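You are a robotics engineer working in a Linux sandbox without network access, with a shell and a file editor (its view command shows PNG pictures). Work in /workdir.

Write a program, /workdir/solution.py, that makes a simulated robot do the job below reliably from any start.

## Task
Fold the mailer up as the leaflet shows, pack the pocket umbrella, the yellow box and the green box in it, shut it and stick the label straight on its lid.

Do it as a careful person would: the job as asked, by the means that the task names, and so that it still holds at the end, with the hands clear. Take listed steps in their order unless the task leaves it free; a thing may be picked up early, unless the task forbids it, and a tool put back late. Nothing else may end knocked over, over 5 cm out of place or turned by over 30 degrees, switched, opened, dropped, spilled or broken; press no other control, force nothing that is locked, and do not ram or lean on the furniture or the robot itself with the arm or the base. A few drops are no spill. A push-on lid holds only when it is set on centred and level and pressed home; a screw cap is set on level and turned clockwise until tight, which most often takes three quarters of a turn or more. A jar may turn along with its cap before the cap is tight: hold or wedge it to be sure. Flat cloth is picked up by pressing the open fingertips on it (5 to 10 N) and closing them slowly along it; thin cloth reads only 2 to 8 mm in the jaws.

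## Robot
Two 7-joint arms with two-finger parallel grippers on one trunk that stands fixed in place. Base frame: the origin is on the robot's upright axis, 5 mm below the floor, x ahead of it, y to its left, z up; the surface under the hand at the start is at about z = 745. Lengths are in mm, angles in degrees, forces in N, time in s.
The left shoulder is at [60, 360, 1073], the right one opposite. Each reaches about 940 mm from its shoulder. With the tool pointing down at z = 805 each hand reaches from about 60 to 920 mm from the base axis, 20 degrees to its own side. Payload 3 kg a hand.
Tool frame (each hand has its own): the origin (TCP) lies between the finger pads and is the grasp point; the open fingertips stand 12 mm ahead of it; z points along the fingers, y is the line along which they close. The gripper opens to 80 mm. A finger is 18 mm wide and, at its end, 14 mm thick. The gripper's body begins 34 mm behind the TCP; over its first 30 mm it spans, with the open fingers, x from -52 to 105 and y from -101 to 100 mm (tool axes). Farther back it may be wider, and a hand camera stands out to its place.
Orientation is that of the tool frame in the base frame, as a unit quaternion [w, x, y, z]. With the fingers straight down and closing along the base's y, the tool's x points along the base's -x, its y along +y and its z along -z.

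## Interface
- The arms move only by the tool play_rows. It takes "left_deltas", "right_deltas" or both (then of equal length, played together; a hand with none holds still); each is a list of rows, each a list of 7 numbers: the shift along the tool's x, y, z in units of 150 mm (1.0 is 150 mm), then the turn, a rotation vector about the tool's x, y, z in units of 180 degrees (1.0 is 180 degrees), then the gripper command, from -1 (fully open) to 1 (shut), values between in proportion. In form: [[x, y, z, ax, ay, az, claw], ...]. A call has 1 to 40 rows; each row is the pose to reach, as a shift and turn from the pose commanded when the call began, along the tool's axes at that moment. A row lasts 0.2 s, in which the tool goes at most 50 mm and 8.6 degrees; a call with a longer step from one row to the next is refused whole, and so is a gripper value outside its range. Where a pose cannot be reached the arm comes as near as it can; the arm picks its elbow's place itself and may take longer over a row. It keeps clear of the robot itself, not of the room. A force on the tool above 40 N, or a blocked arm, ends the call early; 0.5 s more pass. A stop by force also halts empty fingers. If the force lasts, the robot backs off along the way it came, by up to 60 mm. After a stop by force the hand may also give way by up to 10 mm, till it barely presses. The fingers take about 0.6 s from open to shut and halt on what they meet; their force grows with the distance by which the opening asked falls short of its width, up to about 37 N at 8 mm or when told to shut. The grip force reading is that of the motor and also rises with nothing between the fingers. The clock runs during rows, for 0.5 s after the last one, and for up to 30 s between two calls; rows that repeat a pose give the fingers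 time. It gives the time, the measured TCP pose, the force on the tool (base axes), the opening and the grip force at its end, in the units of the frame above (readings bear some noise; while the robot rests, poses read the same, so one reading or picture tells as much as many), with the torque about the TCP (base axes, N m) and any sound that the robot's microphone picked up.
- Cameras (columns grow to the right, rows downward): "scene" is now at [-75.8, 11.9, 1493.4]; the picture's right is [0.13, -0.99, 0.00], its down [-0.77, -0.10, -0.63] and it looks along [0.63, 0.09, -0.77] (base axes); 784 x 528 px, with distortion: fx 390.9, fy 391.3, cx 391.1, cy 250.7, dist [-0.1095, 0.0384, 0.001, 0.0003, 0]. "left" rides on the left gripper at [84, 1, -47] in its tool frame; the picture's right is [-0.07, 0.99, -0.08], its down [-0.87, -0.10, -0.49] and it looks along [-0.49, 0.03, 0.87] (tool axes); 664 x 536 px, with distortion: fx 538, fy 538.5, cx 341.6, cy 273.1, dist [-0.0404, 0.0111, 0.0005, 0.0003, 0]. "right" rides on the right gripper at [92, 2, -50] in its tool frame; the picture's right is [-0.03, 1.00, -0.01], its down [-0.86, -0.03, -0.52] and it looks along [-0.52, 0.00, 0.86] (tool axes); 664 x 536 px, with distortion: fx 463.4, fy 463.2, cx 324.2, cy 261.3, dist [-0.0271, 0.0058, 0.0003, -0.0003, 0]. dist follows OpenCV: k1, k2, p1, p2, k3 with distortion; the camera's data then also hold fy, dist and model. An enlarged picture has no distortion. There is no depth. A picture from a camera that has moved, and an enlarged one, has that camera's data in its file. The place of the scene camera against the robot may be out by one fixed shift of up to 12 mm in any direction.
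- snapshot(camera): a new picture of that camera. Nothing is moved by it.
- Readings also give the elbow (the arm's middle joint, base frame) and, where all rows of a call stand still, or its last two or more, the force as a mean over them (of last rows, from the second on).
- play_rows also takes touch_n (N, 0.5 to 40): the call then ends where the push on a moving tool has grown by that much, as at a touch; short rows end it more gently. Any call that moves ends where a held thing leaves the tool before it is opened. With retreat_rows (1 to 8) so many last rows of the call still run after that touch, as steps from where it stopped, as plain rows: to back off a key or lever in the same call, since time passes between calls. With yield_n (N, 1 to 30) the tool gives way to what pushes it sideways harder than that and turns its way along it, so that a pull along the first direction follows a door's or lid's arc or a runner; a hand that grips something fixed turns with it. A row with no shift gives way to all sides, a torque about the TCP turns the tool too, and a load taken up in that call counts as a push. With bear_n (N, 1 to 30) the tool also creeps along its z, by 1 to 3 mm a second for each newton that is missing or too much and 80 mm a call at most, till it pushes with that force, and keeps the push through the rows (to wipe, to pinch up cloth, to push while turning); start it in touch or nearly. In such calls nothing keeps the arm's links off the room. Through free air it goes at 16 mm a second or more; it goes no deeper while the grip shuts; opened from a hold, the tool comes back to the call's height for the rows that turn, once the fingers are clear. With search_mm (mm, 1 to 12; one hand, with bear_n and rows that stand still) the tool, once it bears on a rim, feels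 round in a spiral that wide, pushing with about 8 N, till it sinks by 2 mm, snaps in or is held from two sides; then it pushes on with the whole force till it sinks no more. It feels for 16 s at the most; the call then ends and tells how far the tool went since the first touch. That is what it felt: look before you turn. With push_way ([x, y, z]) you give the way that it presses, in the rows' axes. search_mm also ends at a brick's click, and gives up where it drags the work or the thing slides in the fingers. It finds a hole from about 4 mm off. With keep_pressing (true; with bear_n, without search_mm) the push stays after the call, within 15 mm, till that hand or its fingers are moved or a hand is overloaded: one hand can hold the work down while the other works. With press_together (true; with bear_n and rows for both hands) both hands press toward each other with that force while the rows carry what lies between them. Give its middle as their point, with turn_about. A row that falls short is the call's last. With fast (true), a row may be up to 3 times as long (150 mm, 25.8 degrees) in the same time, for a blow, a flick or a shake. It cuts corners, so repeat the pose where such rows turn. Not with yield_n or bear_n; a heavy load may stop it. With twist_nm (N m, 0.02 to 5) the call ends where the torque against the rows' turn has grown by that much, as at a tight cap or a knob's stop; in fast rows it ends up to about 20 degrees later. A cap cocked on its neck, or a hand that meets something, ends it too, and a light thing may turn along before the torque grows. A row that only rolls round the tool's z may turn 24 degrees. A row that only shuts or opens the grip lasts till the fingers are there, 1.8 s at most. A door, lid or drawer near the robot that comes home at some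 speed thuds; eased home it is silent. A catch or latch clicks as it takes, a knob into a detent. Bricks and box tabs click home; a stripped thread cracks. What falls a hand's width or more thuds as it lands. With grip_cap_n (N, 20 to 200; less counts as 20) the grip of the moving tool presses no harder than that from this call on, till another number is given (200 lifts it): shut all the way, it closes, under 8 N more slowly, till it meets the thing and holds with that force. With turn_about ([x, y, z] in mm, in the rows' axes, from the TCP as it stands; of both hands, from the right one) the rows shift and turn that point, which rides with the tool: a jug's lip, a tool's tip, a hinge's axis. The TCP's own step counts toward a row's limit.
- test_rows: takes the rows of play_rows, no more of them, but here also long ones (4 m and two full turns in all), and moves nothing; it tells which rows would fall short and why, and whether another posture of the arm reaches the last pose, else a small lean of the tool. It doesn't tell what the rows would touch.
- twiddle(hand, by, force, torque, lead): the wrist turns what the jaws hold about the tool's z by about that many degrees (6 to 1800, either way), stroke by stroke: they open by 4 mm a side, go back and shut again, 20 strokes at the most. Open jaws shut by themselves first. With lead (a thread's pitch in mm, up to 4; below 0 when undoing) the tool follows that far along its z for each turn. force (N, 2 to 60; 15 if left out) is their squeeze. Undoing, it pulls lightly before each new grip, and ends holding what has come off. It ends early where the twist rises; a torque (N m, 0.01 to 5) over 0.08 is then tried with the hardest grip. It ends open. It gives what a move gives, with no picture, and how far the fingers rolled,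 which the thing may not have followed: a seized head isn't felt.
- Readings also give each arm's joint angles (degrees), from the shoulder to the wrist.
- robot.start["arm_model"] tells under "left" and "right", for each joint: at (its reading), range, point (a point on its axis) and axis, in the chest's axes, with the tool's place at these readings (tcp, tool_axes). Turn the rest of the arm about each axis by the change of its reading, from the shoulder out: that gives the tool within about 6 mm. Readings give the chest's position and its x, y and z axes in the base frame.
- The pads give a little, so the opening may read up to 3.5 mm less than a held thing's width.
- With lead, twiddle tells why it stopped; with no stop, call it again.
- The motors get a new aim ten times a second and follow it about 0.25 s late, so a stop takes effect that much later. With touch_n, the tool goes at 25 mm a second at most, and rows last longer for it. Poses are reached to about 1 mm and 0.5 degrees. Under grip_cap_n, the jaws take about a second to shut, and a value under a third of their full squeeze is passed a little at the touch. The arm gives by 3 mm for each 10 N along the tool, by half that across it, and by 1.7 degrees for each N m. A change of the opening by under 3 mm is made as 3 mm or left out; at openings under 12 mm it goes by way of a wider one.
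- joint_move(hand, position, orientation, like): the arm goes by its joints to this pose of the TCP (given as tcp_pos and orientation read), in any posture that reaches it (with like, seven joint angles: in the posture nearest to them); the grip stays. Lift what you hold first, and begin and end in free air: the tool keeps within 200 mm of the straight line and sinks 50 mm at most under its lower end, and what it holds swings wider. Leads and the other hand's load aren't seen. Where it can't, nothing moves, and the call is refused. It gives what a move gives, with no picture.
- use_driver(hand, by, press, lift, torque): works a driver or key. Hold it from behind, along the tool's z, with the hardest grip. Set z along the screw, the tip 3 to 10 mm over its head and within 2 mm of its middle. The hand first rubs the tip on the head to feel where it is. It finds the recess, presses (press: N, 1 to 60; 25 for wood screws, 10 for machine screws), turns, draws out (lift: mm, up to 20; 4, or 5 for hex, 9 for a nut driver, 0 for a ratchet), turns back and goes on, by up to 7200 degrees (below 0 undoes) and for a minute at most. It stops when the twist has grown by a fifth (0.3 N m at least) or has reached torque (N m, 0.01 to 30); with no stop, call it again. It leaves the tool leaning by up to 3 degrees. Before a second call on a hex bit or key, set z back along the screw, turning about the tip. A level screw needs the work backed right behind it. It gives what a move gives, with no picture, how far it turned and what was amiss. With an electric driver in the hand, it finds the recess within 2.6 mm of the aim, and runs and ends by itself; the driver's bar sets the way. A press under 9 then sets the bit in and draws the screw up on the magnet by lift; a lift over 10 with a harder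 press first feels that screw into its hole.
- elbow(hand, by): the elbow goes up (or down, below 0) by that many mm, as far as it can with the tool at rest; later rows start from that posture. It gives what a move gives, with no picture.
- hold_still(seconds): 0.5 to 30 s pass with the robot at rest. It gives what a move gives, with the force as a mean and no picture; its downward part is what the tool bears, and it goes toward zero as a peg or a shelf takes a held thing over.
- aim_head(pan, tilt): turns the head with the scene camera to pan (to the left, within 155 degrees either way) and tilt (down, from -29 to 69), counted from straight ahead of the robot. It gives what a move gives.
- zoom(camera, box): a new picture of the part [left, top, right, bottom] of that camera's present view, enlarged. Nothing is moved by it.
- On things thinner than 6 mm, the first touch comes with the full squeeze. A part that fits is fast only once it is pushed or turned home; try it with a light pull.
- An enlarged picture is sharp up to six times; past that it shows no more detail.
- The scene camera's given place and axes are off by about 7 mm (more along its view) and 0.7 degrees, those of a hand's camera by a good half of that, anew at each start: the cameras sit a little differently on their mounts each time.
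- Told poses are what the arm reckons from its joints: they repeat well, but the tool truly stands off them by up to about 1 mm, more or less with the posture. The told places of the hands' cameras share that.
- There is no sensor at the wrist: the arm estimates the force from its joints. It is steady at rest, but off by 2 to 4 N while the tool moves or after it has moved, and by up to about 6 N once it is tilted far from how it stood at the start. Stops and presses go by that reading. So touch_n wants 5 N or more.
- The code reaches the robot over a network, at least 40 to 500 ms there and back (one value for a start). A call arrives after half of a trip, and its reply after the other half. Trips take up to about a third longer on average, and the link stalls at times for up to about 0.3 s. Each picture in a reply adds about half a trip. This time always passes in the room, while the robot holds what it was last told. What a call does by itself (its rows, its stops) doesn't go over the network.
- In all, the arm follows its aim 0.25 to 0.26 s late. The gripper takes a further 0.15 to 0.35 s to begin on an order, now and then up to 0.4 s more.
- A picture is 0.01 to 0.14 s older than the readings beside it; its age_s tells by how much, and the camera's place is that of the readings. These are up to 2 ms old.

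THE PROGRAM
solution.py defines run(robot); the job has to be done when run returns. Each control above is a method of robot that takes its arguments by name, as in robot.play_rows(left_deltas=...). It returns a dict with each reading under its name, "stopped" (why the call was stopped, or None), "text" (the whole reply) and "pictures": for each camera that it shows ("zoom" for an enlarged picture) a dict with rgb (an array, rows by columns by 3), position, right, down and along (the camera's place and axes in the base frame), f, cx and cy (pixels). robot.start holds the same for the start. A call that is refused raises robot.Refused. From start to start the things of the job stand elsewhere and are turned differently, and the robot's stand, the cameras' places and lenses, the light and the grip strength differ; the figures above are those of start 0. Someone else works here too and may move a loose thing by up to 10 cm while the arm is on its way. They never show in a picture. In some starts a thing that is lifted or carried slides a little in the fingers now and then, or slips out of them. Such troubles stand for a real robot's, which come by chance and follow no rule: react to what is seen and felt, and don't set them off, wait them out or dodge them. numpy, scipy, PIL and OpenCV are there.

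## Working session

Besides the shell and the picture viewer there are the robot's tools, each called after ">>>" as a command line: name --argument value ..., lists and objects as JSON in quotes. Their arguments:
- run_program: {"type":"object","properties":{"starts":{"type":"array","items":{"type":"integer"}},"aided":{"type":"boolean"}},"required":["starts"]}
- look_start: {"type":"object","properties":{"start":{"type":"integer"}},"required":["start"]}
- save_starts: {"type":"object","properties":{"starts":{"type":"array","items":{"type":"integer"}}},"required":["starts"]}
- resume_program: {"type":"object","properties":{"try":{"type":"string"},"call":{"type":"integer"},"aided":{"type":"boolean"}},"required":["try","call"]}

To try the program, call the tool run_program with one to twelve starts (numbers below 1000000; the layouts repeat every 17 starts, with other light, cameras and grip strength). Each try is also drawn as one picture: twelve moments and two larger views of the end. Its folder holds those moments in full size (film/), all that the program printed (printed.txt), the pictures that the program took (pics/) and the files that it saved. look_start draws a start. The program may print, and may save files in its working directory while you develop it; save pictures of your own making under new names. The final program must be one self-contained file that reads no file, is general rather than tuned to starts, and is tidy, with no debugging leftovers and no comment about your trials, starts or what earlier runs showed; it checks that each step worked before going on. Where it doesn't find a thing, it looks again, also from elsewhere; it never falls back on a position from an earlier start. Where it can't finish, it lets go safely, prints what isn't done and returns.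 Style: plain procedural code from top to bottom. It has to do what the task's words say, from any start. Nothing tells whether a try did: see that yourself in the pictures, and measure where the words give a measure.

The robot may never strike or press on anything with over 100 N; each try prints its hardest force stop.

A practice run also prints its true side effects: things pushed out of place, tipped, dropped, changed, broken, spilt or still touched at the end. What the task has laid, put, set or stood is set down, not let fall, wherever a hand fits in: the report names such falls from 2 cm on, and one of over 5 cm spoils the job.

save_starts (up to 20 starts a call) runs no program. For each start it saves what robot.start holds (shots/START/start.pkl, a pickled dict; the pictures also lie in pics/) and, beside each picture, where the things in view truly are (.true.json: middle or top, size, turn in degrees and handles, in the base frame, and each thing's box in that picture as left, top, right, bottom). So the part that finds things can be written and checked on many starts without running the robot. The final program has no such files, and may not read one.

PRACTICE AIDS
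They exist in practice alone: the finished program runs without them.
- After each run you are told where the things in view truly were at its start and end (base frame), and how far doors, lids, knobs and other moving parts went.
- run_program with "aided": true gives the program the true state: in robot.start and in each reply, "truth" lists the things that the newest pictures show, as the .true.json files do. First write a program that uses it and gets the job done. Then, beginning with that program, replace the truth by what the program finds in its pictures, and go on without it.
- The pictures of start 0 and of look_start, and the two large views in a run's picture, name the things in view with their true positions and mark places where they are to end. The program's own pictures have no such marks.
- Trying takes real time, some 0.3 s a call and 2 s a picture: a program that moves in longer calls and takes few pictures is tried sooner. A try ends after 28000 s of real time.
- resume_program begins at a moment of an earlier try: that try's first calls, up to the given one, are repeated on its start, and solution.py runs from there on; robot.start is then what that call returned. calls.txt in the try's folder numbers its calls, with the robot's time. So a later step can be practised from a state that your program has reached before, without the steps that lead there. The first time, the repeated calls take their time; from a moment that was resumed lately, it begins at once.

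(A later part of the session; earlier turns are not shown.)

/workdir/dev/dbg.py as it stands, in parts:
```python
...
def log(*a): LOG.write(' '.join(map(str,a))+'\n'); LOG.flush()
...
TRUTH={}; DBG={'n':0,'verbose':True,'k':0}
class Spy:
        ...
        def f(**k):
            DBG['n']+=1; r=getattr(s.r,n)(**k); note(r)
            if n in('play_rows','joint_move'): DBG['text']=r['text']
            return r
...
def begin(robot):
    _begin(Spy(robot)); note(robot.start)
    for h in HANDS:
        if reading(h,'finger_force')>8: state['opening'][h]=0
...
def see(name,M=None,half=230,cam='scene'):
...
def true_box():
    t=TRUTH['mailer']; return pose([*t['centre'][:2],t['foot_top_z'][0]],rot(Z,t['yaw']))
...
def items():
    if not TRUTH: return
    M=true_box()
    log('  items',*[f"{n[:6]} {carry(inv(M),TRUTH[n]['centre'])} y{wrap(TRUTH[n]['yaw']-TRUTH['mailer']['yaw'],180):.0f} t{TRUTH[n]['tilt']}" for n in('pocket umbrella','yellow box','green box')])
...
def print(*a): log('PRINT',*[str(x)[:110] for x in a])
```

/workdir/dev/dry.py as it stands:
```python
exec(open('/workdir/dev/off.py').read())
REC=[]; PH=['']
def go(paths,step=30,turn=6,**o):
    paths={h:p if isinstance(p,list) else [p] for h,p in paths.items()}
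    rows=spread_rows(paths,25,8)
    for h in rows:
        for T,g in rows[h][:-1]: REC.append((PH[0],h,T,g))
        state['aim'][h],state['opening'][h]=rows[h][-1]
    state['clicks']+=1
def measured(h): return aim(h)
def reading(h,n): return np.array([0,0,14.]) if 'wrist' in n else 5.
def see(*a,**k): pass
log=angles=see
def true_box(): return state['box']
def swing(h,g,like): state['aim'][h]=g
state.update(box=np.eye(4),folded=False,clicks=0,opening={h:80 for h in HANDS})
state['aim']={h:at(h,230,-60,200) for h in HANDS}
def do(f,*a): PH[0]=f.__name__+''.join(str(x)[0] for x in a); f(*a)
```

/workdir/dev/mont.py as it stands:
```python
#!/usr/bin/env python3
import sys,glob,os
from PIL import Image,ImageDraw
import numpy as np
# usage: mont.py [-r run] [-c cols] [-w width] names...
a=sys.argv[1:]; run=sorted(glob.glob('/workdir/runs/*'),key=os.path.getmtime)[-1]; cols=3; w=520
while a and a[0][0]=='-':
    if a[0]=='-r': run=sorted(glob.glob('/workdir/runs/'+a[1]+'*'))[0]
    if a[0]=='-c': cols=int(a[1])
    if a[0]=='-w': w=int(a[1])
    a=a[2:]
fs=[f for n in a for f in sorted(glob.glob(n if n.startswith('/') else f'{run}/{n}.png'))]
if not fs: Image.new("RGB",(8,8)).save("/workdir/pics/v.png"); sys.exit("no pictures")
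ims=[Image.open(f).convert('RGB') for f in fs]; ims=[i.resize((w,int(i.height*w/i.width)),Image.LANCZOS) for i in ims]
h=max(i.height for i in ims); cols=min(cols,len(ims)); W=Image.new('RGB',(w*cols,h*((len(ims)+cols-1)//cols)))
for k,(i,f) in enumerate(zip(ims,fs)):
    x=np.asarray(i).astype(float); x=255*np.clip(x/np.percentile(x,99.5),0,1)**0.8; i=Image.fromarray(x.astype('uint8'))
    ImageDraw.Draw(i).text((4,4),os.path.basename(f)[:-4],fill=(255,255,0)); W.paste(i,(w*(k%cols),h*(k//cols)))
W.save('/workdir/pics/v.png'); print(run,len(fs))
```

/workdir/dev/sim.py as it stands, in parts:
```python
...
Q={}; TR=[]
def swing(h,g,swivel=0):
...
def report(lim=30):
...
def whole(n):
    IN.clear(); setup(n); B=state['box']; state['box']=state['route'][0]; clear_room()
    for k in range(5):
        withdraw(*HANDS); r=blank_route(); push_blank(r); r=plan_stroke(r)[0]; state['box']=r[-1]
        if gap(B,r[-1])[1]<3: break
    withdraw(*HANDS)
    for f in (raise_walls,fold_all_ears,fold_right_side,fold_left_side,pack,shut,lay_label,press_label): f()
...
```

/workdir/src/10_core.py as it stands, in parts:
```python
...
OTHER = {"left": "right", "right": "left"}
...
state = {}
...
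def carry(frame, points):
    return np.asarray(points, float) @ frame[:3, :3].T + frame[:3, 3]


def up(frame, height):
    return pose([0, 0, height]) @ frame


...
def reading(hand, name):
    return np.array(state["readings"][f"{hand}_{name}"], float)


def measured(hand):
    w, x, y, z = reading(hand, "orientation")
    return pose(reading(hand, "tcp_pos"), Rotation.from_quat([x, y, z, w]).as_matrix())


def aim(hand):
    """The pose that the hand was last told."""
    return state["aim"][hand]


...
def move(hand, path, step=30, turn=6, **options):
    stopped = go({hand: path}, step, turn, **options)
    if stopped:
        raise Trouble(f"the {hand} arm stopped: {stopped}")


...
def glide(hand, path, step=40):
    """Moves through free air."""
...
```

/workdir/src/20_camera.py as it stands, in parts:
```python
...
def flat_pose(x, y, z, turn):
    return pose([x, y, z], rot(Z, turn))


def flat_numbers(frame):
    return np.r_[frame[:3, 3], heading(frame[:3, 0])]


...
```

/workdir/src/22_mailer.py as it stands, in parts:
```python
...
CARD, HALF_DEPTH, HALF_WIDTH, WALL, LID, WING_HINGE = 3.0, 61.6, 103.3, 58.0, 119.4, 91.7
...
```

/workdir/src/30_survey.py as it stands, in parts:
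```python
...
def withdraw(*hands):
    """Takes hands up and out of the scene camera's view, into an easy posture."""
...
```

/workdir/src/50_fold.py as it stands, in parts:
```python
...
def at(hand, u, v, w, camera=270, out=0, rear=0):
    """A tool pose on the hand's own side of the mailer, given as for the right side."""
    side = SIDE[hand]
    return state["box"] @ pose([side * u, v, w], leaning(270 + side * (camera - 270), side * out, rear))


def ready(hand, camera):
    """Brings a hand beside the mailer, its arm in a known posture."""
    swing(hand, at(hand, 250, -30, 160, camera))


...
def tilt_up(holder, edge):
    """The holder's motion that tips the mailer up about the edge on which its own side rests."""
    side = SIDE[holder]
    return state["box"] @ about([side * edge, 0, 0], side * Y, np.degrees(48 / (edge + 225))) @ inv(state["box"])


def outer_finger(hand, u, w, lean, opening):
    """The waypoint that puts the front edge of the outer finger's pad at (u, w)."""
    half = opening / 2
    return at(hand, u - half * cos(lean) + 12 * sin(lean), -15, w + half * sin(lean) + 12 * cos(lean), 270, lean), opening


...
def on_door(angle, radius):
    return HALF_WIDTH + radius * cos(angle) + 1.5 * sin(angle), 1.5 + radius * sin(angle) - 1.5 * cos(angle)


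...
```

```bash
cd /workdir && dev/lg | grep -v "^left_\|^right_\|^chest\|^head"
```

```text
/workdir/runs/128_start140
[522.8 109.6 743.1 -99.9]
[  -8.1   21.    24.5  142.9   63.2   26.2 -145. ] [  2.6   0.6  27.8 146.7  -0.5  32.8  90.6] [ 246.  352. 1341.] [ 134. -318. 1388.]
 #2 run r e[0.4 0.3] F[ 0 -2 -2] g79.8[-14  24  36 131  65  27  57]  
[ 259. -362. 1332.]
 #3 run r e[0.7 0.2] F[ 2  0 -1] g79.8[-10  37  36 124  67  19  53]  
[ 309.  -354.9 1284.1]
 #4 run r e[0.4 0.2] F[0 1 0] g79.8[ -6  43  35 119  68  16  52]  
[ 328.9 -341.8 1257.1]
 #5 run r e[1.4 0.2] F[ 3  0 -2] g63.8[ -7  42  37 121  70  15  51]  
[ 326.  -343.9 1261.1]
 #6 run r e[0.7 0.3] F[ 2 -1 -2] g58.2[-10  40  44 125  77   6  41]  
[ 318.  -347.9 1273.1]
 #7 run r e[1.  0.2] F[ 3 -1 -1] g55.2[-11  45  51 120 102  -4  11]  
[ 328.  -348.9 1258.8]
 #8 run r e[1.4 0.2] F[-1  0 -1] g49.4[  5  38  37 116 117  -2   1]  
[ 303.9 -288.  1278. ]
#10 pic 01b f=86.9 beL=79.7 feL=81.6 ('at', [0, 1, 1], 1)
[ 35.8  30.6   5.  122.2 109.   13.5  23.6] [ 244. -218. 1303.]
 #12 run r e[0.2 0.3] F[ 2 -1 -2] g36.1[ 38  32   3 120  93  11  12]  
[ 244.1 -208.  1295.9]
 #13 run r e[0.8 0.1] F[ 0  0 -2] g21.8[ 42  35  -1 117  71  11   7]  
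[ 245.9 -192.8 1283.1]
 #14 run r e[1.1 0.1] F[1 0 0] g13.7[ 45  38  -6 113  60  15   0]  
[ 247.  -179.2 1270.9]
```

```bash
cd /workdir && cat > dev/e37.py <<'E'
def run(robot):
    begin(robot); DBG.update(verbose=True,late=1,q=1)
    state['box']=np.eye(4); g=at('left', 75, -HALF_DEPTH - 1.5, 45.5 + 32 / 6, 360, 32, -2)
    M=measured('left')@inv(g); state['box']=flat_pose(*flat_numbers(M)); log(flat_numbers(M))
    hand='right'
    def q(): log(reading('right','joint angles'),reading('right','elbow'),state['readings']['time_s'])
    q(); ready(hand,220); q(); log(DBG['text'][:300]); ready(hand,220); q()
    for c in (270,360,220,240,300):
        ready(hand,c); q()
    swing(hand,at(hand, 250, 30, 160, 220)); q()
    swing(hand,at(hand, 215, 66, 130, 180, 42, 5),60); q()
E
dev/mk e37
```

```text
(no output)
```

>>> resume_program --try "126_start140" --call 120

```text
start 140: the program ran to its end; ended at 246 s after 10 calls; force stops 0; side effects: um box front is still touched; picture: runs/129_start140/film.png
truly, at the start (base frame, mm): mailer middle [504.0, 141.0, 744.0], turned -97.0 degrees; pocket umbrella middle [662.0, 352.0, 755.0], turned -125.0 degrees; mailer inside top [508.0, 140.0, 745.0], turned -97.0 degrees; yellow box middle [433.0, -137.0, 753.0], turned 158.0 degrees; green box middle [441.0, 425.0, 754.0], turned -64.0 degrees; label middle [566.0, -255.0, 817.0], turned -107.0 degrees; label feeder middle [602.0, -266.0, 780.0], turned -107.0 degrees; mailer left front ear middle [431.0, 277.0, 744.0], turned to -0.0 degrees (shut 90.0, open 0.0); mailer right lid wing middle [671.0, 7.0, 744.0], turned to 0.0 degrees (shut 90.0, open 0.0); mailer left inner wall middle [527.0, 336.0, 744.0], turned to 0.0 degrees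 (shut 90.0, open 0.0); mailer left wall top middle [524.0, 304.0, 744.0], turned to 0.0 degrees (shut 90.0, open 0.0); mailer right back ear middle [578.0, 4.0, 744.0], turned to 0.0 degrees (shut 90.0, open 0.0); mailer left outer wall middle [520.0, 272.0, 744.0], turned to -0.0 degrees (shut 90.0, open 0.0); mailer right inner wall middle [481.0, -55.0, 744.0], turned to 0.0 degrees (shut 90.0, open 0.0); mailer right wall top middle [485.0, -23.0, 744.0], turned to 0.0 degrees (shut 90.0, open 0.0); mailer front wall middle [415.0, 151.0, 744.0], turned to 0.0 degrees (shut 90.0, open 0.0)
truly, at the end (base frame, mm): mailer middle [523.0, 109.0, 744.0], turned -99.0 degrees; pocket umbrella middle [690.0, 526.0, 755.0], turned -125.0 degrees; mailer inside top [527.0, 108.0, 746.0], turned -99.0 degrees; yellow box middle [439.0, -428.0, 753.0], turned 158.0 degrees; green box middle [441.0, 425.0, 754.0], turned -64.0 degrees; label middle [566.0, -255.0, 817.0], turned -107.0 degrees; mailer left front ear middle [505.0, 217.0, 774.0], turned to 81.6 degrees (shut 90.0, open 0.0); mailer front wall middle [462.0, 119.0, 774.0], turned to 87.1 degrees (shut 90.0, open 0.0); mailer left outer wall middle [545.0, 240.0, 744.0], turned to 0.1 degrees (shut 90.0, open 0.0); mailer left back ear middle [599.0, 203.0, 782.0], turned to 79.7 degrees (shut 90.0, open 0.0); mailer right lid wing middle [644.0, -26.0, 833.0], turned to 0.5 degrees (shut 90.0, open 0.0); mailer right back ear middle [582.0, -29.0, 765.0], turned to 0.3 degrees (shut 90.0, open 0.0); mailer right inner wall middle [492.0, -85.0, 745.0], turned to 0.0 degrees (shut 90.0, open 0.0); mailer right wall top middle [497.0, -54.0, 745.0], turned to 0.0 degrees (shut 90.0, open 0.0); mailer right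 outer wall middle [502.0, -22.0, 745.0], turned to 0.3 degrees (shut 90.0, open 0.0); mailer back wall middle [603.0, 96.0, 766.0], turned to 48.9 degrees (shut 90.0, open 0.0)
truly, parts that move: mailer left front ear turns from 90 (shut) to 0 (open) degrees: -0 at the start, -0 to 81.7 on the way, 81.6 at the end; mailer right lid wing turns from 90 (shut) to 0 (open) degrees: 0 at the start, 0 to 0.5 on the way, 0.5 at the end; mailer left inner wall turns from 90 (shut) to 0 (open) degrees: 0 at the start, 0 to 0 on the way, 0 at the end; mailer left wall top turns from 90 (shut) to 0 (open) degrees: 0 at the start, 0 to 0.1 on the way, 0.1 at the end; mailer right back ear turns from 90 (shut) to 0 (open) degrees: 0 at the start, 0 to 0.3 on the way, 0.3 at the end; mailer left outer wall turns from 90 (shut) to 0 (open) degrees: -0 at the start, -0 to 0.1 on the way, 0.1 at the end; mailer right inner wall turns from 90 (shut) to 0 (open) degrees: 0 at the start, 0 to 0 on the way, 0 at the end; mailer right wall top turns from 90 (shut) to 0 (open) degrees: 0 at the start, 0 to 0 on the way, 0 at the end
```

```bash
cd /workdir && dev/lg | grep -v "^left_\|^right_\|^chest\|^head"
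```

```text
/workdir/runs/129_start140
[522.8 109.6 743.1 -99.9]
[  2.6   0.6  27.8 146.7  -0.5  32.8  90.6] [ 134. -318. 1388.] 224.8
[  2.6   0.9  27.7 146.4  -0.7  33.   90.7] [ 136. -318. 1388.] 226.4
time_s: 226.4
[  2.6   0.9  27.7 146.4  -0.7  32.9  90.7] [ 136. -318. 1388.] 228.1
[  2.5   0.9  27.7 146.4  -0.7  32.9  40.6] [ 136. -318. 1388.] 230.1
[  2.4   0.9  27.9 146.3  -0.9  33.1 -49.3] [ 136. -318. 1388.] 232.9
[  5.2   0.8  25.2 146.4  -0.9  32.9  90.9] [ 136. -318. 1388.] 237.0
[  5.1   0.8  25.2 146.4  -0.9  32.8  70.8] [ 136. -318. 1388.] 238.5
[  5.    0.8  25.3 146.5  -0.6  32.8  10.5] [ 136. -318. 1388.] 240.7
[ 30.8   7.4  -4.8 137.3   1.3  35.2  85.1] [ 169.1 -303.1 1376.2] 243.2
[ 17.6  17.8   2.7 130.7  74.7  38.9  55.9] [ 226. -303. 1349.] 245.6
```

```bash
cd /workdir/dev && cat > t56.py <<'E'
exec(open('sim.py').read())
import sys
from multiprocessing import Pool
_sw=swing; MODE=[0]
def swing(h,g,swivel=0):
    _sw(h,g,swivel); q=Q[h].copy()
    if abs(q[1])<4 and MODE[0]:
        d={1:q[0]-2,2:20,3:-20}[MODE[0]]; q[0]-=d; q[2]+=d; Q[h]=G.ik(h,g,q,30)[0]
left_behind=lambda n:False
def tuck(f):
    def g(l): f(l); return True
    return g
tuck_flap=tuck(tuck_flap)
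def job(a):
    n,m=a; MODE[0]=m
    try: whole(n)
    except Exception as e: return n,m,repr(e),report(14)
    return n,m,report(14)
with Pool(6) as p:
    base={}
    for r in p.imap(job,[(n,m) for n in range(17) for m in (0,1)]):
        if r[1]==0: base=r[-1]; print(*r)
        else: print('   ',r[:-1],{k:v for k,v in r[-1].items() if k not in base or v<base[k]-3})
E
nproc; time OMP_NUM_THREADS=1 python3 t56.py
```

```text
2
0 0 {}
    (0, 1) {}
1 0 {}
    (1, 1) {}
2 0 {'push_blankLR lj4': 5}
    (2, 1) {}
3 0 {}
    (3, 1) {}
4 0 {}
    (4, 1) {}
5 0 {}
    (5, 1) {}
6 0 {'push_blankLR lj4': 1, 'withdrawL lj4': 2}
    (6, 1) {}
7 0 {}
    (7, 1) {}
8 0 {'takeL lj4': 5}
    (8, 1) {}
9 0 {}
    (9, 1) {'roll_sideR gap': 9, 'feelL gap': 12, 'bearL gap': 12}
10 0 {'push_blankLR lj4': 1, 'withdrawL lj4': 1}
    (10, 1) {'crease_wingsLR gap': 13}
11 0 {'push_blankLR lj4': 1, 'push_blankLR lj6': 1, 'withdrawL lj6': 1, 'withdrawL lj5': 1, 'withdrawL lerr': -73, 'fold_earsL lj4': 3, 'fold_earsL gap': 12, 'bringL lj4': 1, 'bringL lerr': -3, 'pack_boxL lj1': 1, 'dabL gap': 11, 'feelL gap': 8, 'bearL gap': 8}
    (11, 1) {'fold_earsL gap': -3, 'lift_doorR rj6': 1, 'roll_sideR rj6': 3, 'roll_sideR gap': 9, 'lift_doorR rerr': -3}
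12 0 {'takeR rj7': 1}
    (12, 1) {'crease_wingsLR gap': 13}
13 0 {'raise_wallsR hgap': 8, 'raise_wallsL hgap': 7, 'crease_wingsLR gap': 11}
    (13, 1) {}
14 0 {'push_blankLR rj4': 4}
    (14, 1) {'crease_wingsLR gap': 13}
15 0 {}
    (15, 1) {}
16 0 {}
    (16, 1) {}
real	1m23.627s
user	2m43.142s
sys	0m0.611s
```

```bash
cd /workdir && cat > dev/e37.py <<'E'
def run(robot):
    begin(robot); DBG.update(verbose=True,late=1,q=1)
    state['box']=np.eye(4); g=at('left', 75, -HALF_DEPTH - 1.5, 45.5 + 32 / 6, 360, 32, -2)
    M=measured('left')@inv(g); state['box']=flat_pose(*flat_numbers(M)); log(flat_numbers(M))
    hand='right'
    def q(*a): log(*a,reading('right','joint angles'),state['readings']['time_s'])
    for v in (-50,-70,-100,-130,-100,-70,-50,-30,-10,10,-30):
        swing(hand,at(hand, 250, v, 160, 220)); q(v)
    for v in (-100,-70,-50,-30,-10,10):
        withdraw(hand); q('w'); swing(hand,at(hand, 250, v, 160, 220)); q(v)
E
dev/mk e37
```

```text
(no output)
```

>>> resume_program --try "126_start140" --call 120

```text
start 140: the program ran to its end; ended at 307 s after 30 calls; force stops 0; side effects: um box front is still touched; picture: runs/130_start140/film.png
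truly, at the start (base frame, mm): mailer middle [504.0, 141.0, 744.0], turned -97.0 degrees; pocket umbrella middle [662.0, 352.0, 755.0], turned -125.0 degrees; mailer inside top [508.0, 140.0, 745.0], turned -97.0 degrees; yellow box middle [433.0, -137.0, 753.0], turned 158.0 degrees; green box middle [441.0, 425.0, 754.0], turned -64.0 degrees; label middle [566.0, -255.0, 817.0], turned -107.0 degrees; label feeder middle [602.0, -266.0, 780.0], turned -107.0 degrees; mailer left front ear middle [431.0, 277.0, 744.0], turned to -0.0 degrees (shut 90.0, open 0.0); mailer right lid wing middle [671.0, 7.0, 744.0], turned to 0.0 degrees (shut 90.0, open 0.0); mailer left inner wall middle [527.0, 336.0, 744.0], turned to 0.0 degrees (shut 90.0, open 0.0); mailer left wall top middle [524.0, 304.0, 744.0], turned to 0.0 degrees (shut 90.0, open 0.0); mailer right back ear middle [578.0, 4.0, 744.0], turned to 0.0 degrees (shut 90.0, open 0.0); mailer left outer wall middle [520.0, 272.0, 744.0], turned to -0.0 degrees (shut 90.0, open 0.0); mailer right inner wall middle [481.0, -55.0, 744.0], turned to 0.0 degrees (shut 90.0, open 0.0); mailer right wall top middle [485.0, -23.0, 744.0], turned to 0.0 degrees (shut 90.0, open 0.0); mailer front wall middle [415.0, 151.0, 744.0], turned to 0.0 degrees (shut 90.0, open 0.0)
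truly, at the end (base frame, mm): mailer middle [523.0, 109.0, 744.0], turned -99.0 degrees; pocket umbrella middle [690.0, 526.0, 755.0], turned -125.0 degrees; mailer inside top [527.0, 108.0, 746.0], turned -99.0 degrees; yellow box middle [439.0, -428.0, 753.0], turned 158.0 degrees; green box middle [441.0, 425.0, 754.0], turned -64.0 degrees; label middle [566.0, -255.0, 817.0], turned -107.0 degrees; mailer left front ear middle [505.0, 217.0, 774.0], turned to 81.6 degrees (shut 90.0, open 0.0); mailer front wall middle [461.0, 119.0, 774.0], turned to 87.1 degrees (shut 90.0, open 0.0); mailer left outer wall middle [545.0, 240.0, 744.0], turned to 0.1 degrees (shut 90.0, open 0.0); mailer left back ear middle [599.0, 203.0, 782.0], turned to 79.7 degrees (shut 90.0, open 0.0); mailer back wall middle [603.0, 96.0, 766.0], turned to 49.1 degrees (shut 90.0, open 0.0); mailer right inner wall middle [492.0, -85.0, 745.0], turned to -0.0 degrees (shut 90.0, open 0.0); mailer right wall top middle [497.0, -54.0, 745.0], turned to -0.0 degrees (shut 90.0, open 0.0); mailer right front ear middle [441.0, -6.0, 773.0], turned to 0.3 degrees (shut 90.0, open 0.0); mailer right outer wall middle [502.0, -22.0, 745.0], turned to 0.3 degrees (shut 90.0, open 0.0); mailer right back ear middle [581.0, -29.0, 765.0], turned to 0.3 degrees (shut 90.0, open 0.0)
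truly, parts that move: mailer left front ear turns from 90 (shut) to 0 (open) degrees: -0 at the start, -0 to 81.7 on the way, 81.6 at the end; mailer right lid wing turns from 90 (shut) to 0 (open) degrees: 0 at the start, 0 to 0 on the way, 0 at the end; mailer left inner wall turns from 90 (shut) to 0 (open) degrees: 0 at the start, 0 to 0 on the way, 0 at the end; mailer left wall top turns from 90 (shut) to 0 (open) degrees: 0 at the start, 0 to 0.1 on the way, 0.1 at the end; mailer right back ear turns from 90 (shut) to 0 (open) degrees: 0 at the start, 0 to 0.3 on the way, 0.3 at the end; mailer left outer wall turns from 90 (shut) to 0 (open) degrees: -0 at the start, -0 to 0.1 on the way, 0.1 at the end; mailer right inner wall turns from 90 (shut) to 0 (open) degrees: 0 at the start, 0 to 0 on the way, -0 at the end; mailer right wall top turns from 90 (shut) to 0 (open) degrees: 0 at the start, 0 to 0 on the way, -0 at the end
```

```bash
cd /workdir && dev/lg | grep -v "^left_\|^right_\|^chest\|^head"
```

```text
/workdir/runs/130_start140
[522.8 109.6 743.1 -99.9]
-50 [  3.6  -1.6  28.6 149.2   1.4  32.2  90.9] 226.1
-70 [ 21.2  -3.7  12.9 151.9   1.5  31.8  92.6] 227.4
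-100 [ 22.8  -7.1  14.6 155.8   3.4  31.1  94.3] 228.3
-130 [ 24.8 -10.3  16.4 159.2   5.6  30.8  96.1] 229.2
-100 [ 22.5  -6.9  14.8 155.5   3.5  31.4  94.1] 230.0
-70 [ 20.6  -3.6  13.3 151.7   1.7  31.9  92.4] 230.9
-50 [ 19.6  -1.5  12.5 149.1   0.7  32.5  91.4] 231.8
-30 [ 18.7   0.7  11.6 146.3  -0.2  33.1  90.4] 232.8
-10 [ 34.1   3.   -5.3 143.5   0.6  33.7  88.2] 234.1
10 [ 33.    5.3  -5.7 140.3   1.   34.7  86.5] 234.9
-30 [ 34.6   0.7  -4.2 146.4   0.   32.9  90.3] 235.8
 #13 withdraw r e[0.3 0.2] F[1 1 0] g23.9[ 34  -4  -3 145   0  39  90]  
w [ -11.9  -39.    -1.5  151.8   -1.    67.1 -102.8] 242.3
-100 [ 17.7  -7.2  20.  155.7   5.1  31.1  92.9] 247.7
 #16 withdraw r e[0.7 0. ] F[ 0  1 -2] g23.9[ 22 -13  15 154   6  38  92]  
w [ -11.9  -39.1   -1.6  152.1   -0.9   66.8 -102.6] 254.2
-70 [ 15.9  -3.8  18.3 151.9   2.2  31.8  92.2] 259.6
 #19 withdraw r e[0.6 0.1] F[-1  0 -2] g23.9[ 22  -9  11 150   3  39  91]  
w [ -11.8  -39.    -1.7  151.9   -0.9   67.  -102.8] 266.0
-50 [ 21.   -1.6  11.1 149.3   0.9  32.2  91.1] 271.4
 #22 withdraw r e[0.4 0. ] F[ 1  0 -2] g23.9[ 21  -7  11 148   2  39  89]  
w [ -12.1  -39.    -1.4  151.9   -0.9   67.1 -102.9] 277.8
-30 [ 26.3   0.9   4.1 146.1  -0.5  33.2  90.6] 283.1
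 #25 withdraw r e[1.1 0. ] F[-1  0 -1] g23.9[ 26  -4   4 145   0  40  90]  
w [ -11.9  -39.    -1.5  151.9   -0.9   66.9 -102.8] 289.7
-10 [ 24.1   3.    4.7 143.5  -0.7  33.6  89.4] 295.0
 #28 withdraw r e[0.3 0. ] F[ 0  1 -1] g23.9[ 24  -2   4 142   0  40  88]  
w [ -11.7  -38.8   -1.7  151.7   -1.1   67.4 -102.6] 301.4
10 [ 30.1   5.1  -2.7 140.5  -0.1  34.2  87.5] 306.6
```

```bash
cd /workdir
grep -n "zoom\|joint\|elbow" runs/126_start146/calls.txt | tail -32 | cut -d: -f2 | tr '\n' ';'; echo; tail -48 runs/126_start146/calls.txt | tr '\n' ';'; ls runs/126_start146/pics | tail -8
```

```text
38 79.2 s zoom;39 84.3 s joint_move;42 87.3 s zoom;52 113.7 s joint_move;55 116.4 s zoom;66 138.6 s joint_move;68 139.9 s zoom;69 142.9 s joint_move;70 145.5 s joint_move;78 165.6 s joint_move;79 168.3 s joint_move;81 169.6 s zoom;82 174.0 s joint_move;96 218.1 s elbow;97 221.1 s joint_move;105 247.4 s joint_move;112 263.4 s joint_move;120 289.2 s joint_move;128 306.6 s zoom;129 309.7 s joint_move;136 323.4 s joint_move;137 323.8 s zoom;140 334.8 s zoom;144 343.9 s joint_move;163 394.6 s joint_move;167 403.1 s joint_move;175 420.7 s zoom;176 424.1 s joint_move;184 442.4 s zoom;185 445.8 s joint_move;210 506.6 s joint_move;211 509.3 s joint_move;
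164 397.1 s play_rows;165 399.0 s play_rows;166 400.7 s play_rows;167 403.1 s joint_move;168 405.6 s play_rows;169 407.4 s play_rows;170 409.6 s play_rows;171 411.8 s play_rows;172 413.9 s play_rows;173 418.4 s play_rows;174 420.2 s play_rows;175 420.7 s zoom;176 424.1 s joint_move;177 426.8 s play_rows;178 428.8 s play_rows;179 430.9 s play_rows;180 433.2 s play_rows;181 435.4 s play_rows;182 439.9 s play_rows;183 441.8 s play_rows;184 442.4 s zoom;185 445.8 s joint_move;186 448.1 s play_rows;187 453.4 s play_rows;188 456.3 s play_rows;189 461.3 s play_rows;190 463.4 s play_rows;191 465.7 s play_rows;192 467.1 s play_rows;193 470.0 s play_rows;194 471.8 s play_rows;195 474.1 s play_rows;196 476.4 s play_rows;197 478.1 s play_rows;198 479.8 s play_rows;199 482.3 s play_rows;200 484.0 s play_rows;201 486.5 s play_rows;202 488.9 s play_rows;203 490.7 s play_rows;204 492.4 s play_rows;205 494.5 s play_rows;206 496.7 s play_rows;207 498.8 s play_rows;208 500.6 s play_rows;209 502.3 s play_rows;210 506.6 s joint_move;211 509.3 s joint_move;168_zoom.json
168_zoom.png
171_zoom.json
171_zoom.png
210_zoom.json
210_zoom.png
220_zoom.json
220_zoom.png
```

View /workdir/runs/126_start146/film.png

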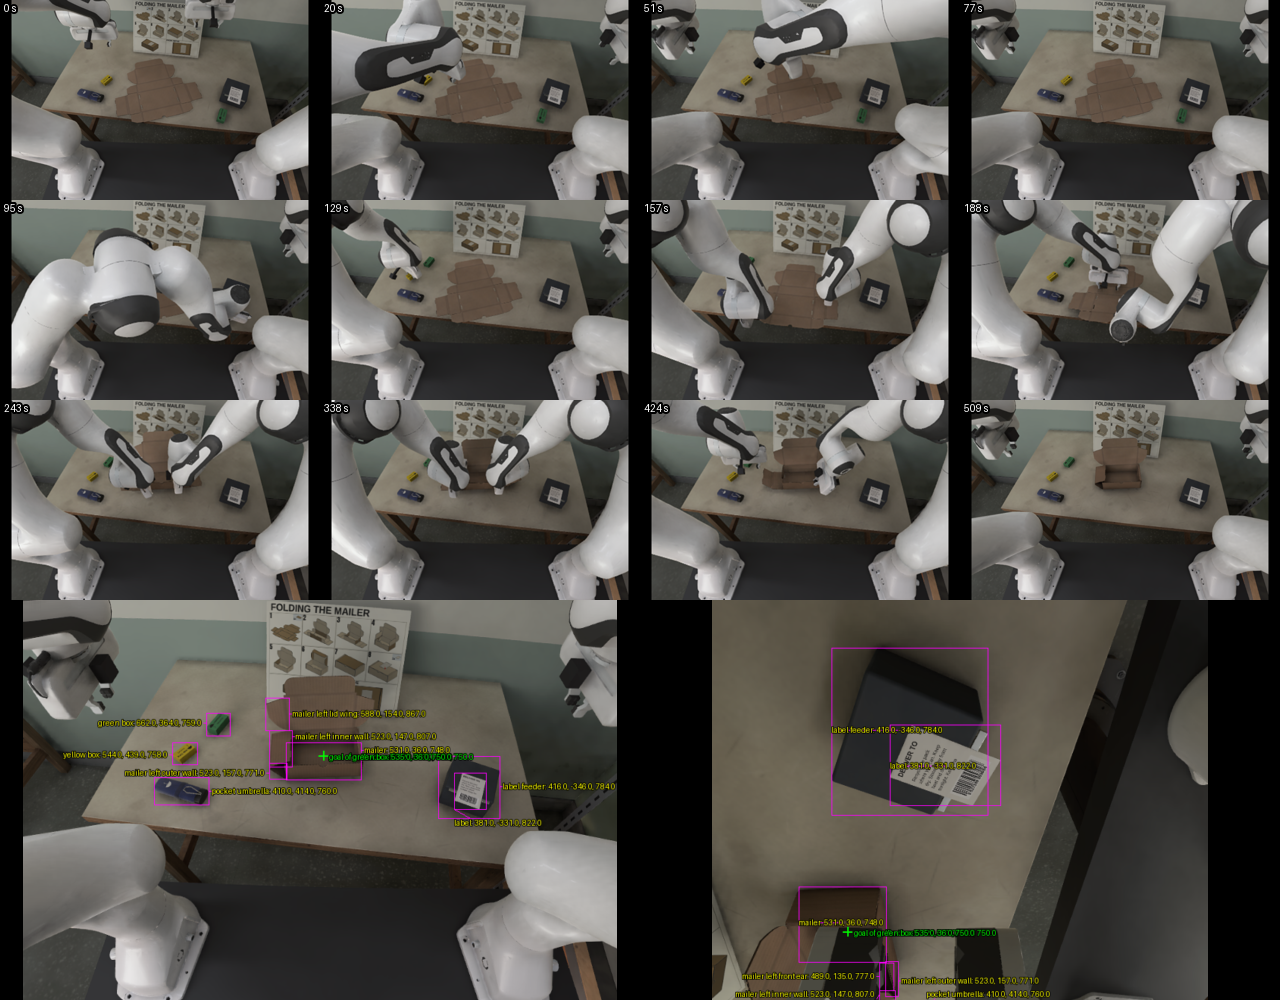

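```bash
cd /workdir && dev/mont.py -c 2 -w 700 /workdir/runs/126_start146/pics/210_zoom.png /workdir/runs/126_start146/pics/220_zoom.png; grep -h "^insp" runs/12[35]*/log.txt | head -70
```

```text
/workdir/runs/130_start140 2
insp 0.59 [ 1.4  4.9 -0.1] [ 0.6  3.2 -0.1] [46]
insp 0.22 [0. 0. 0.] [ 0.6 -0.7  0. ] [87]
insp 0.56 [ 1.   2.6 -0.5] [-1.5  1.4 -0.5] [46]
insp 0.31 [0. 0. 0.] [-0.7 -0.   0. ] [89]
insp 0.54 [ 0.4  2.  -0.1] [-0.9  2.  -0.1] [47]
insp 0.3 [0. 0. 0.] [-0.8  2.  -1. ] [89]
insp 0.56 [ 1.2  1.7 -0.5] [-0.2  1.3 -0.5] [49]
insp 0.33 [0. 0. 0.] [-0.2  1.6  0. ] [89]
insp 0.59 [ 1.2  1.3 -0.4] [ 0.9  0.3 -0.4] [52]
insp 0.42 [-0.  0. -0.] [ 2. -0. -0.] [88]
insp 0.54 [-0.7  1.6 -0.4] [ 0.7  0.3 -0.4] [49]
insp 0.22 [ 0. -0.  0.] [ 0.3  0.7 -1. ] [89]
insp 0.55 [ 1.5  3.9 -0.4] [ 0.1  3.2 -0.4] [47]
insp 0.26 [0. 0. 0.] [0.1 0.3 0. ] [89]
insp 0.46 [0.4 2.7 0. ] [1.  2.1 0. ] [46]
insp 0.26 [0. 0. 0.] [0.8 0.4 0. ] [89]
insp 0.56 [ 0.9  3.3 -0.4] [-1.   1.4 -0.4] [47]
insp 0.29 [0. 0. 0.] [0.  0.2 0. ] [88]
insp 0.59 [ 1.   1.  -0.6] [ 0.4  0.1 -0.6] [48]
insp 0.34 [0. 0. 0.] [1.4 1.  0. ] [89]
insp 0.49 [0.2 2.9 0. ] [0.2 2.2 0. ] [46]
insp 0.25 [0. 0. 0.] [ 0.2  1.3 -1. ] [89]
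insp 0.52 [-0.3 -0.8  0.2] [ 0.  -0.3  0.2] [51]
insp 0.13 [0. 0. 0.] [1.  1.6 0. ] [90]
insp 0.55 [ 1.5  1.6 -0.2] [0.9 0.5 0.8] [48]
insp 0.41 [0. 0. 0.] [0.9 0.9 0. ] [88]
```

View /workdir/pics/v.png

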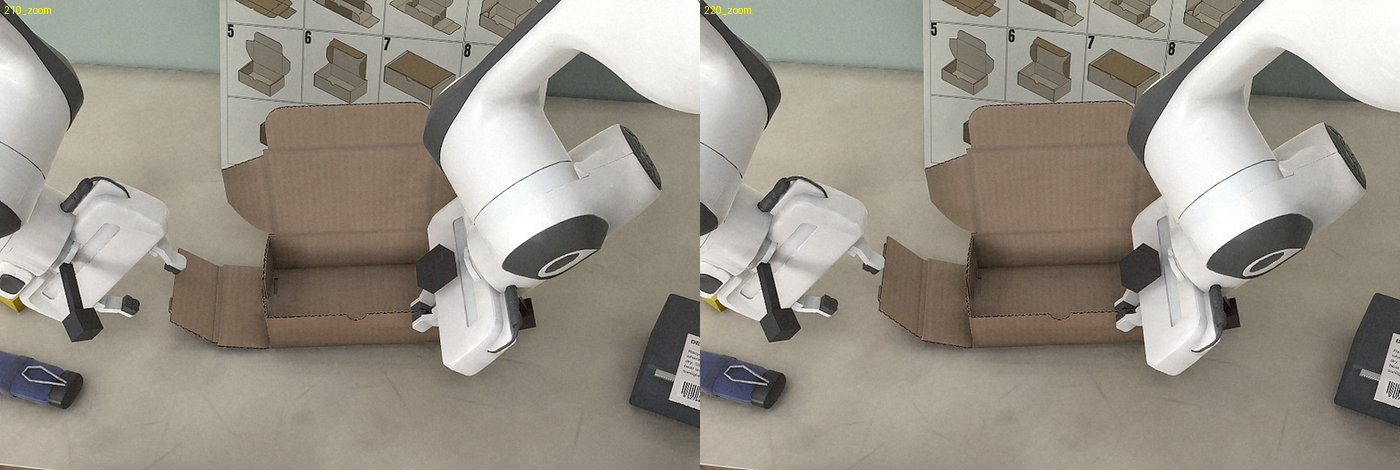

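```bash
cd /workdir && cat > dev/e37.py <<'E'
def run(robot):
    begin(robot); DBG.update(verbose=True,late=0)
    state['box']=np.eye(4); g=at('right', 75, -HALF_DEPTH - 1.5, 45.5 + 40 / 6, 360, 40, -2)
    M=measured('right')@inv(g); state['box']=flat_pose(*flat_numbers(M)); log(flat_numbers(M))
    hand,edge='left',HALF_WIDTH
    see('a'); log(flat_numbers(inv(state['box'])@true_box()))
    holder = OTHER[hand]
    level = aim(holder)
    glide(hand, [outer_finger(hand, 255, 90, 45, 80), outer_finger(hand, 250, 60, 45, 80)])
    move(hand, outer_finger(hand, 250, 20, 45, 80), 10)
    move(holder, tilt_up(holder, edge) @ level, 10, 2); see('t')
    move(hand, outer_finger(hand, 208, 20, 45, 80), 10)
    move(holder, level, 10, 2); see('l')
    for a in (range(15,32,8),range(39,56,8),range(63,81,8)):
        move(hand, [outer_finger(hand, *on_door(angle, 104), 45, 80) for angle in a], 12); see('d')
    glide(hand, [outer_finger(hand, *on_door(angle, radius), 45, 80) for angle, radius in ((60, 104), (40, 104), (15, 150))]); see('e')
E
dev/mk e37
```

```text
(no output)
```

>>> resume_program --try "126_start146" --call 167 --aided true

```text
start 146: the program ran to its end; ended at 431 s after 18 calls; force stops 0; side effects: um box front is still touched; picture: runs/131_start146/film.png
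truly, at the start (base frame, mm): mailer middle [406.0, 46.0, 748.0], turned -75.0 degrees; pocket umbrella middle [410.0, 414.0, 760.0], turned -107.0 degrees; mailer inside top [410.0, 47.0, 750.0], turned -75.0 degrees; yellow box middle [516.0, 348.0, 758.0], turned 144.0 degrees; green box middle [302.0, -269.0, 759.0], turned -22.0 degrees; label middle [381.0, -331.0, 822.0], turned -113.0 degrees; mailer left lid wing middle [550.0, 204.0, 748.0], turned to 0.0 degrees (shut 90.0, open 0.0); mailer left back ear middle [458.0, 193.0, 748.0], turned to 0.0 degrees (shut 90.0, open 0.0); mailer left inner wall middle [354.0, 236.0, 748.0], turned to 0.0 degrees (shut 90.0, open 0.0); mailer left wall top middle [362.0, 205.0, 748.0], turned to 0.0 degrees (shut 90.0, open 0.0); mailer left outer wall middle [371.0, 174.0, 748.0], turned to 0.0 degrees (shut 90.0, open 0.0); mailer lid middle [579.0, 94.0, 748.0], turned to -0.0 degrees (shut 90.0, open 0.0); mailer tuck flap middle [661.0, 117.0, 748.0], turned to -0.0 degrees (shut 90.0, open 0.0); mailer right inner wall middle [458.0, -143.0, 748.0], turned to 0.0 degrees (shut 90.0, open 0.0); mailer right back ear middle [526.0, -53.0, 748.0], turned to 0.0 degrees (shut 90.0, open 0.0); mailer right wall top middle [450.0, -113.0, 748.0], turned to 0.0 degrees (shut 90.0, open 0.0)
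truly, at the end (base frame, mm): mailer middle [531.0, 35.0, 749.0], turned -86.0 degrees; pocket umbrella middle [410.0, 414.0, 760.0], turned -107.0 degrees; mailer inside top [535.0, 36.0, 750.0], turned -86.0 degrees; yellow box middle [544.0, 439.0, 758.0], turned 144.0 degrees; label middle [381.0, -331.0, 822.0], turned -113.0 degrees; mailer right front ear middle [503.0, -67.0, 777.0], turned to 89.5 degrees (shut 90.0, open 0.0); mailer right inner wall middle [538.0, -61.0, 778.0], turned to 89.8 degrees (shut 90.0, open 0.0); mailer right outer wall middle [538.0, -68.0, 778.0], turned to 89.5 degrees (shut 90.0, open 0.0); mailer front wall middle [469.0, 31.0, 777.0], turned to 88.2 degrees (shut 90.0, open 0.0); mailer left inner wall middle [517.0, 231.0, 751.0], turned to 1.2 degrees (shut 90.0, open 0.0); mailer left wall top middle [520.0, 200.0, 749.0], turned to 1.1 degrees (shut 90.0, open 0.0); mailer left outer wall middle [522.0, 168.0, 749.0], turned to 0.5 degrees (shut 90.0, open 0.0); mailer left front ear middle [489.0, 136.0, 777.0], turned to 82.2 degrees (shut 90.0, open 0.0); mailer left back ear middle [559.0, 141.0, 778.0], turned to 83.2 degrees (shut 90.0, open 0.0); mailer back wall middle [594.0, 40.0, 778.0], turned to 87.6 degrees (shut 90.0, open 0.0); mailer right lid wing middle [605.0, -73.0, 868.0], turned to 0.3 degrees (shut 90.0, open 0.0)
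truly, parts that move: mailer left lid wing turns from 90 (shut) to 0 (open) degrees: 0 at the start, 0 to 0.5 on the way, 0.5 at the end; mailer left back ear turns from 90 (shut) to 0 (open) degrees: 0 at the start, 0 to 159 on the way, 83.2 at the end; mailer left inner wall turns from 90 (shut) to 0 (open) degrees: 0 at the start, 0 to 1.2 on the way, 1.2 at the end; mailer left wall top turns from 90 (shut) to 0 (open) degrees: 0 at the start, 0 to 1.1 on the way, 1.1 at the end; mailer left outer wall turns from 90 (shut) to 0 (open) degrees: 0 at the start, 0 to 6.1 on the way, 0.5 at the end; mailer lid turns from 90 (shut) to 0 (open) degrees: -0 at the start, -0.9 to 3.4 on the way, -0.2 at the end; mailer tuck flap turns from 90 (shut) to 0 (open) degrees: -0 at the start, -0 to 1.2 on the way, 1.2 at the end; mailer right inner wall turns from 90 (shut) to 0 (open) degrees: 0 at the start, 0 to 104.4 on the way, 89.8 at the end
```

```bash
cd /workdir && dev/lg | grep -v "^left_\|^right_\|^chest\|^head"; dev/mont.py -c 3 -w 520 /workdir/runs/131_start146/0[1-6]*.png
```

```text
/workdir/runs/131_start146
[529.3  37.3 748.1 -85.2]
#3 pic 01a b=87.6 f=88.0 beL=83.3 feL=82.3 beR=89.5 ('at', [3, 0, -1], 0)
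[ 3.4  0.4 -1.1 -0.8]
 #4 run l e[0.8 0.1] F[-2  0 -1] g80.1  
 #5 run l e[0.7 0.1] F[1 1 2] g80.1  
 #6 run r e[0.3 0.2] F[-2  1  0] g3.0  
#7 pic 02t b=87.6 f=88.1 beL=83.3 feL=82.2 beR=89.5 feR=89.5 H3R=89.8 H1R=89.5 ('at', [6, 1, -1], 3)
 #8 run l e[0.3 0.3] F[ 0  4 -1] g80.1  
 #9 run r e[2.2 0.4] F[-1 -4  6] g3.0  
#10 pic 03l b=87.6 f=88.3 beL=83.2 feL=82.2 beR=89.5 H3R=89.8 ('at', [2, 1, -1], 0)
 #11 run l e[1.1 0.2] F[0 2 1] g80.1  
#12 pic 04d b=87.6 f=88.3 beL=83.2 feL=82.2 beR=89.5 H3R=89.8 ('at', [2, 1, -1], 0)
 #13 run l e[0.7 0.1] F[-1  2  0] g80.1  
#14 pic 05d b=87.6 f=88.2 beL=83.2 feL=82.2 beR=89.5 H3R=89.8 ('at', [2, 1, -1], 0)
 #15 run l e[0.7 0.1] F[-1  1  0] g80.1  
#16 pic 06d b=87.6 f=88.2 beL=83.2 feL=82.2 beR=89.5 H3R=89.8 ('at', [2, 1, -1], 0)
 #17 run l e[0.6 0.1] F[0 0 0] g80.1  
#18 pic 07e b=87.6 f=88.2 beL=83.2 feL=82.2 beR=89.5 H3R=89.8 ('at', [2, 1, -1], 0)
/workdir/runs/131_start146 6
```

View /workdir/pics/v.png

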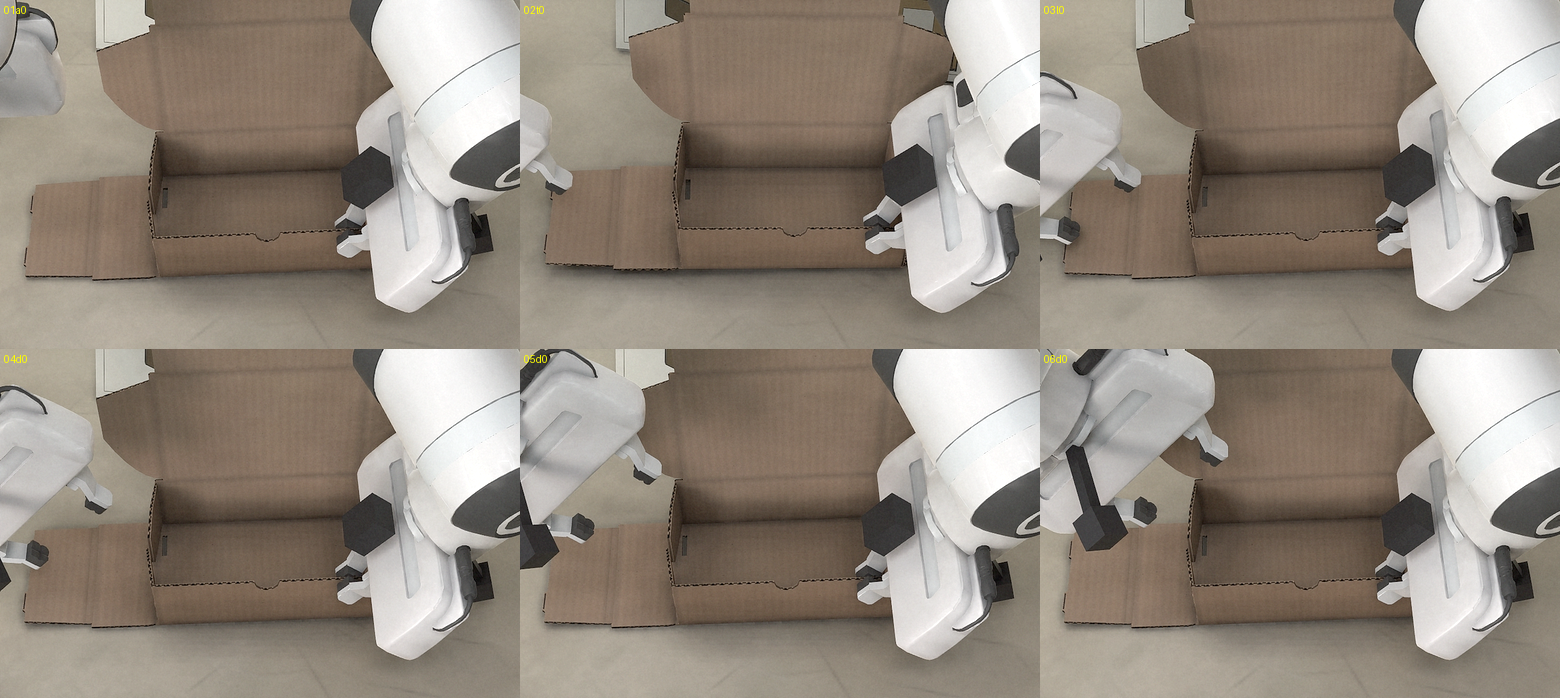

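```bash
cd /workdir && cat > dev/e37.py <<'E'
def run(robot):
    begin(robot); DBG.update(verbose=False,late=0)
    state['box']=np.eye(4); g=at('right', 75, -HALF_DEPTH - 1.5, 45.5 + 40 / 6, 360, 40, -2)
    M=measured('right')@inv(g); state['box']=flat_pose(*flat_numbers(M)); log(flat_numbers(M))
    holder='right'; level=aim(holder); B=state['box']
    def s(*a):
        state['robot'].snapshot(camera='scene'); log(*a,carry(inv(B),TRUTH['mailer']['centre']),TRUTH['mailer']['tilt'],carry(inv(B),TRUTH['mailer left inner wall']['centre']),reading(holder,'wrist_force')@B[:3,:3],100*reading(holder,'wrist_torque')@B[:3,:3],reading(holder,'finger_force'),reading(holder,'grip_width'))
    s('start')
    move(holder,up(level,5),3); s('up5')
    move(holder,up(level,10),3); s('up10')
    state['robot'].hold_still(seconds=3); s('wait')
    move(holder,up(tilt_up(holder,HALF_WIDTH)@level,10),10,2); s('tilt')
    state['robot'].hold_still(seconds=3); s('wait')
    move(holder,up(level,30),10,2); s('up30')
    state['robot'].hold_still(seconds=3); s('wait')
    see('a',None,100,'right')
    move(holder,level,10,2); s('level')
E
dev/mk e37
```

```text
(no output)
```

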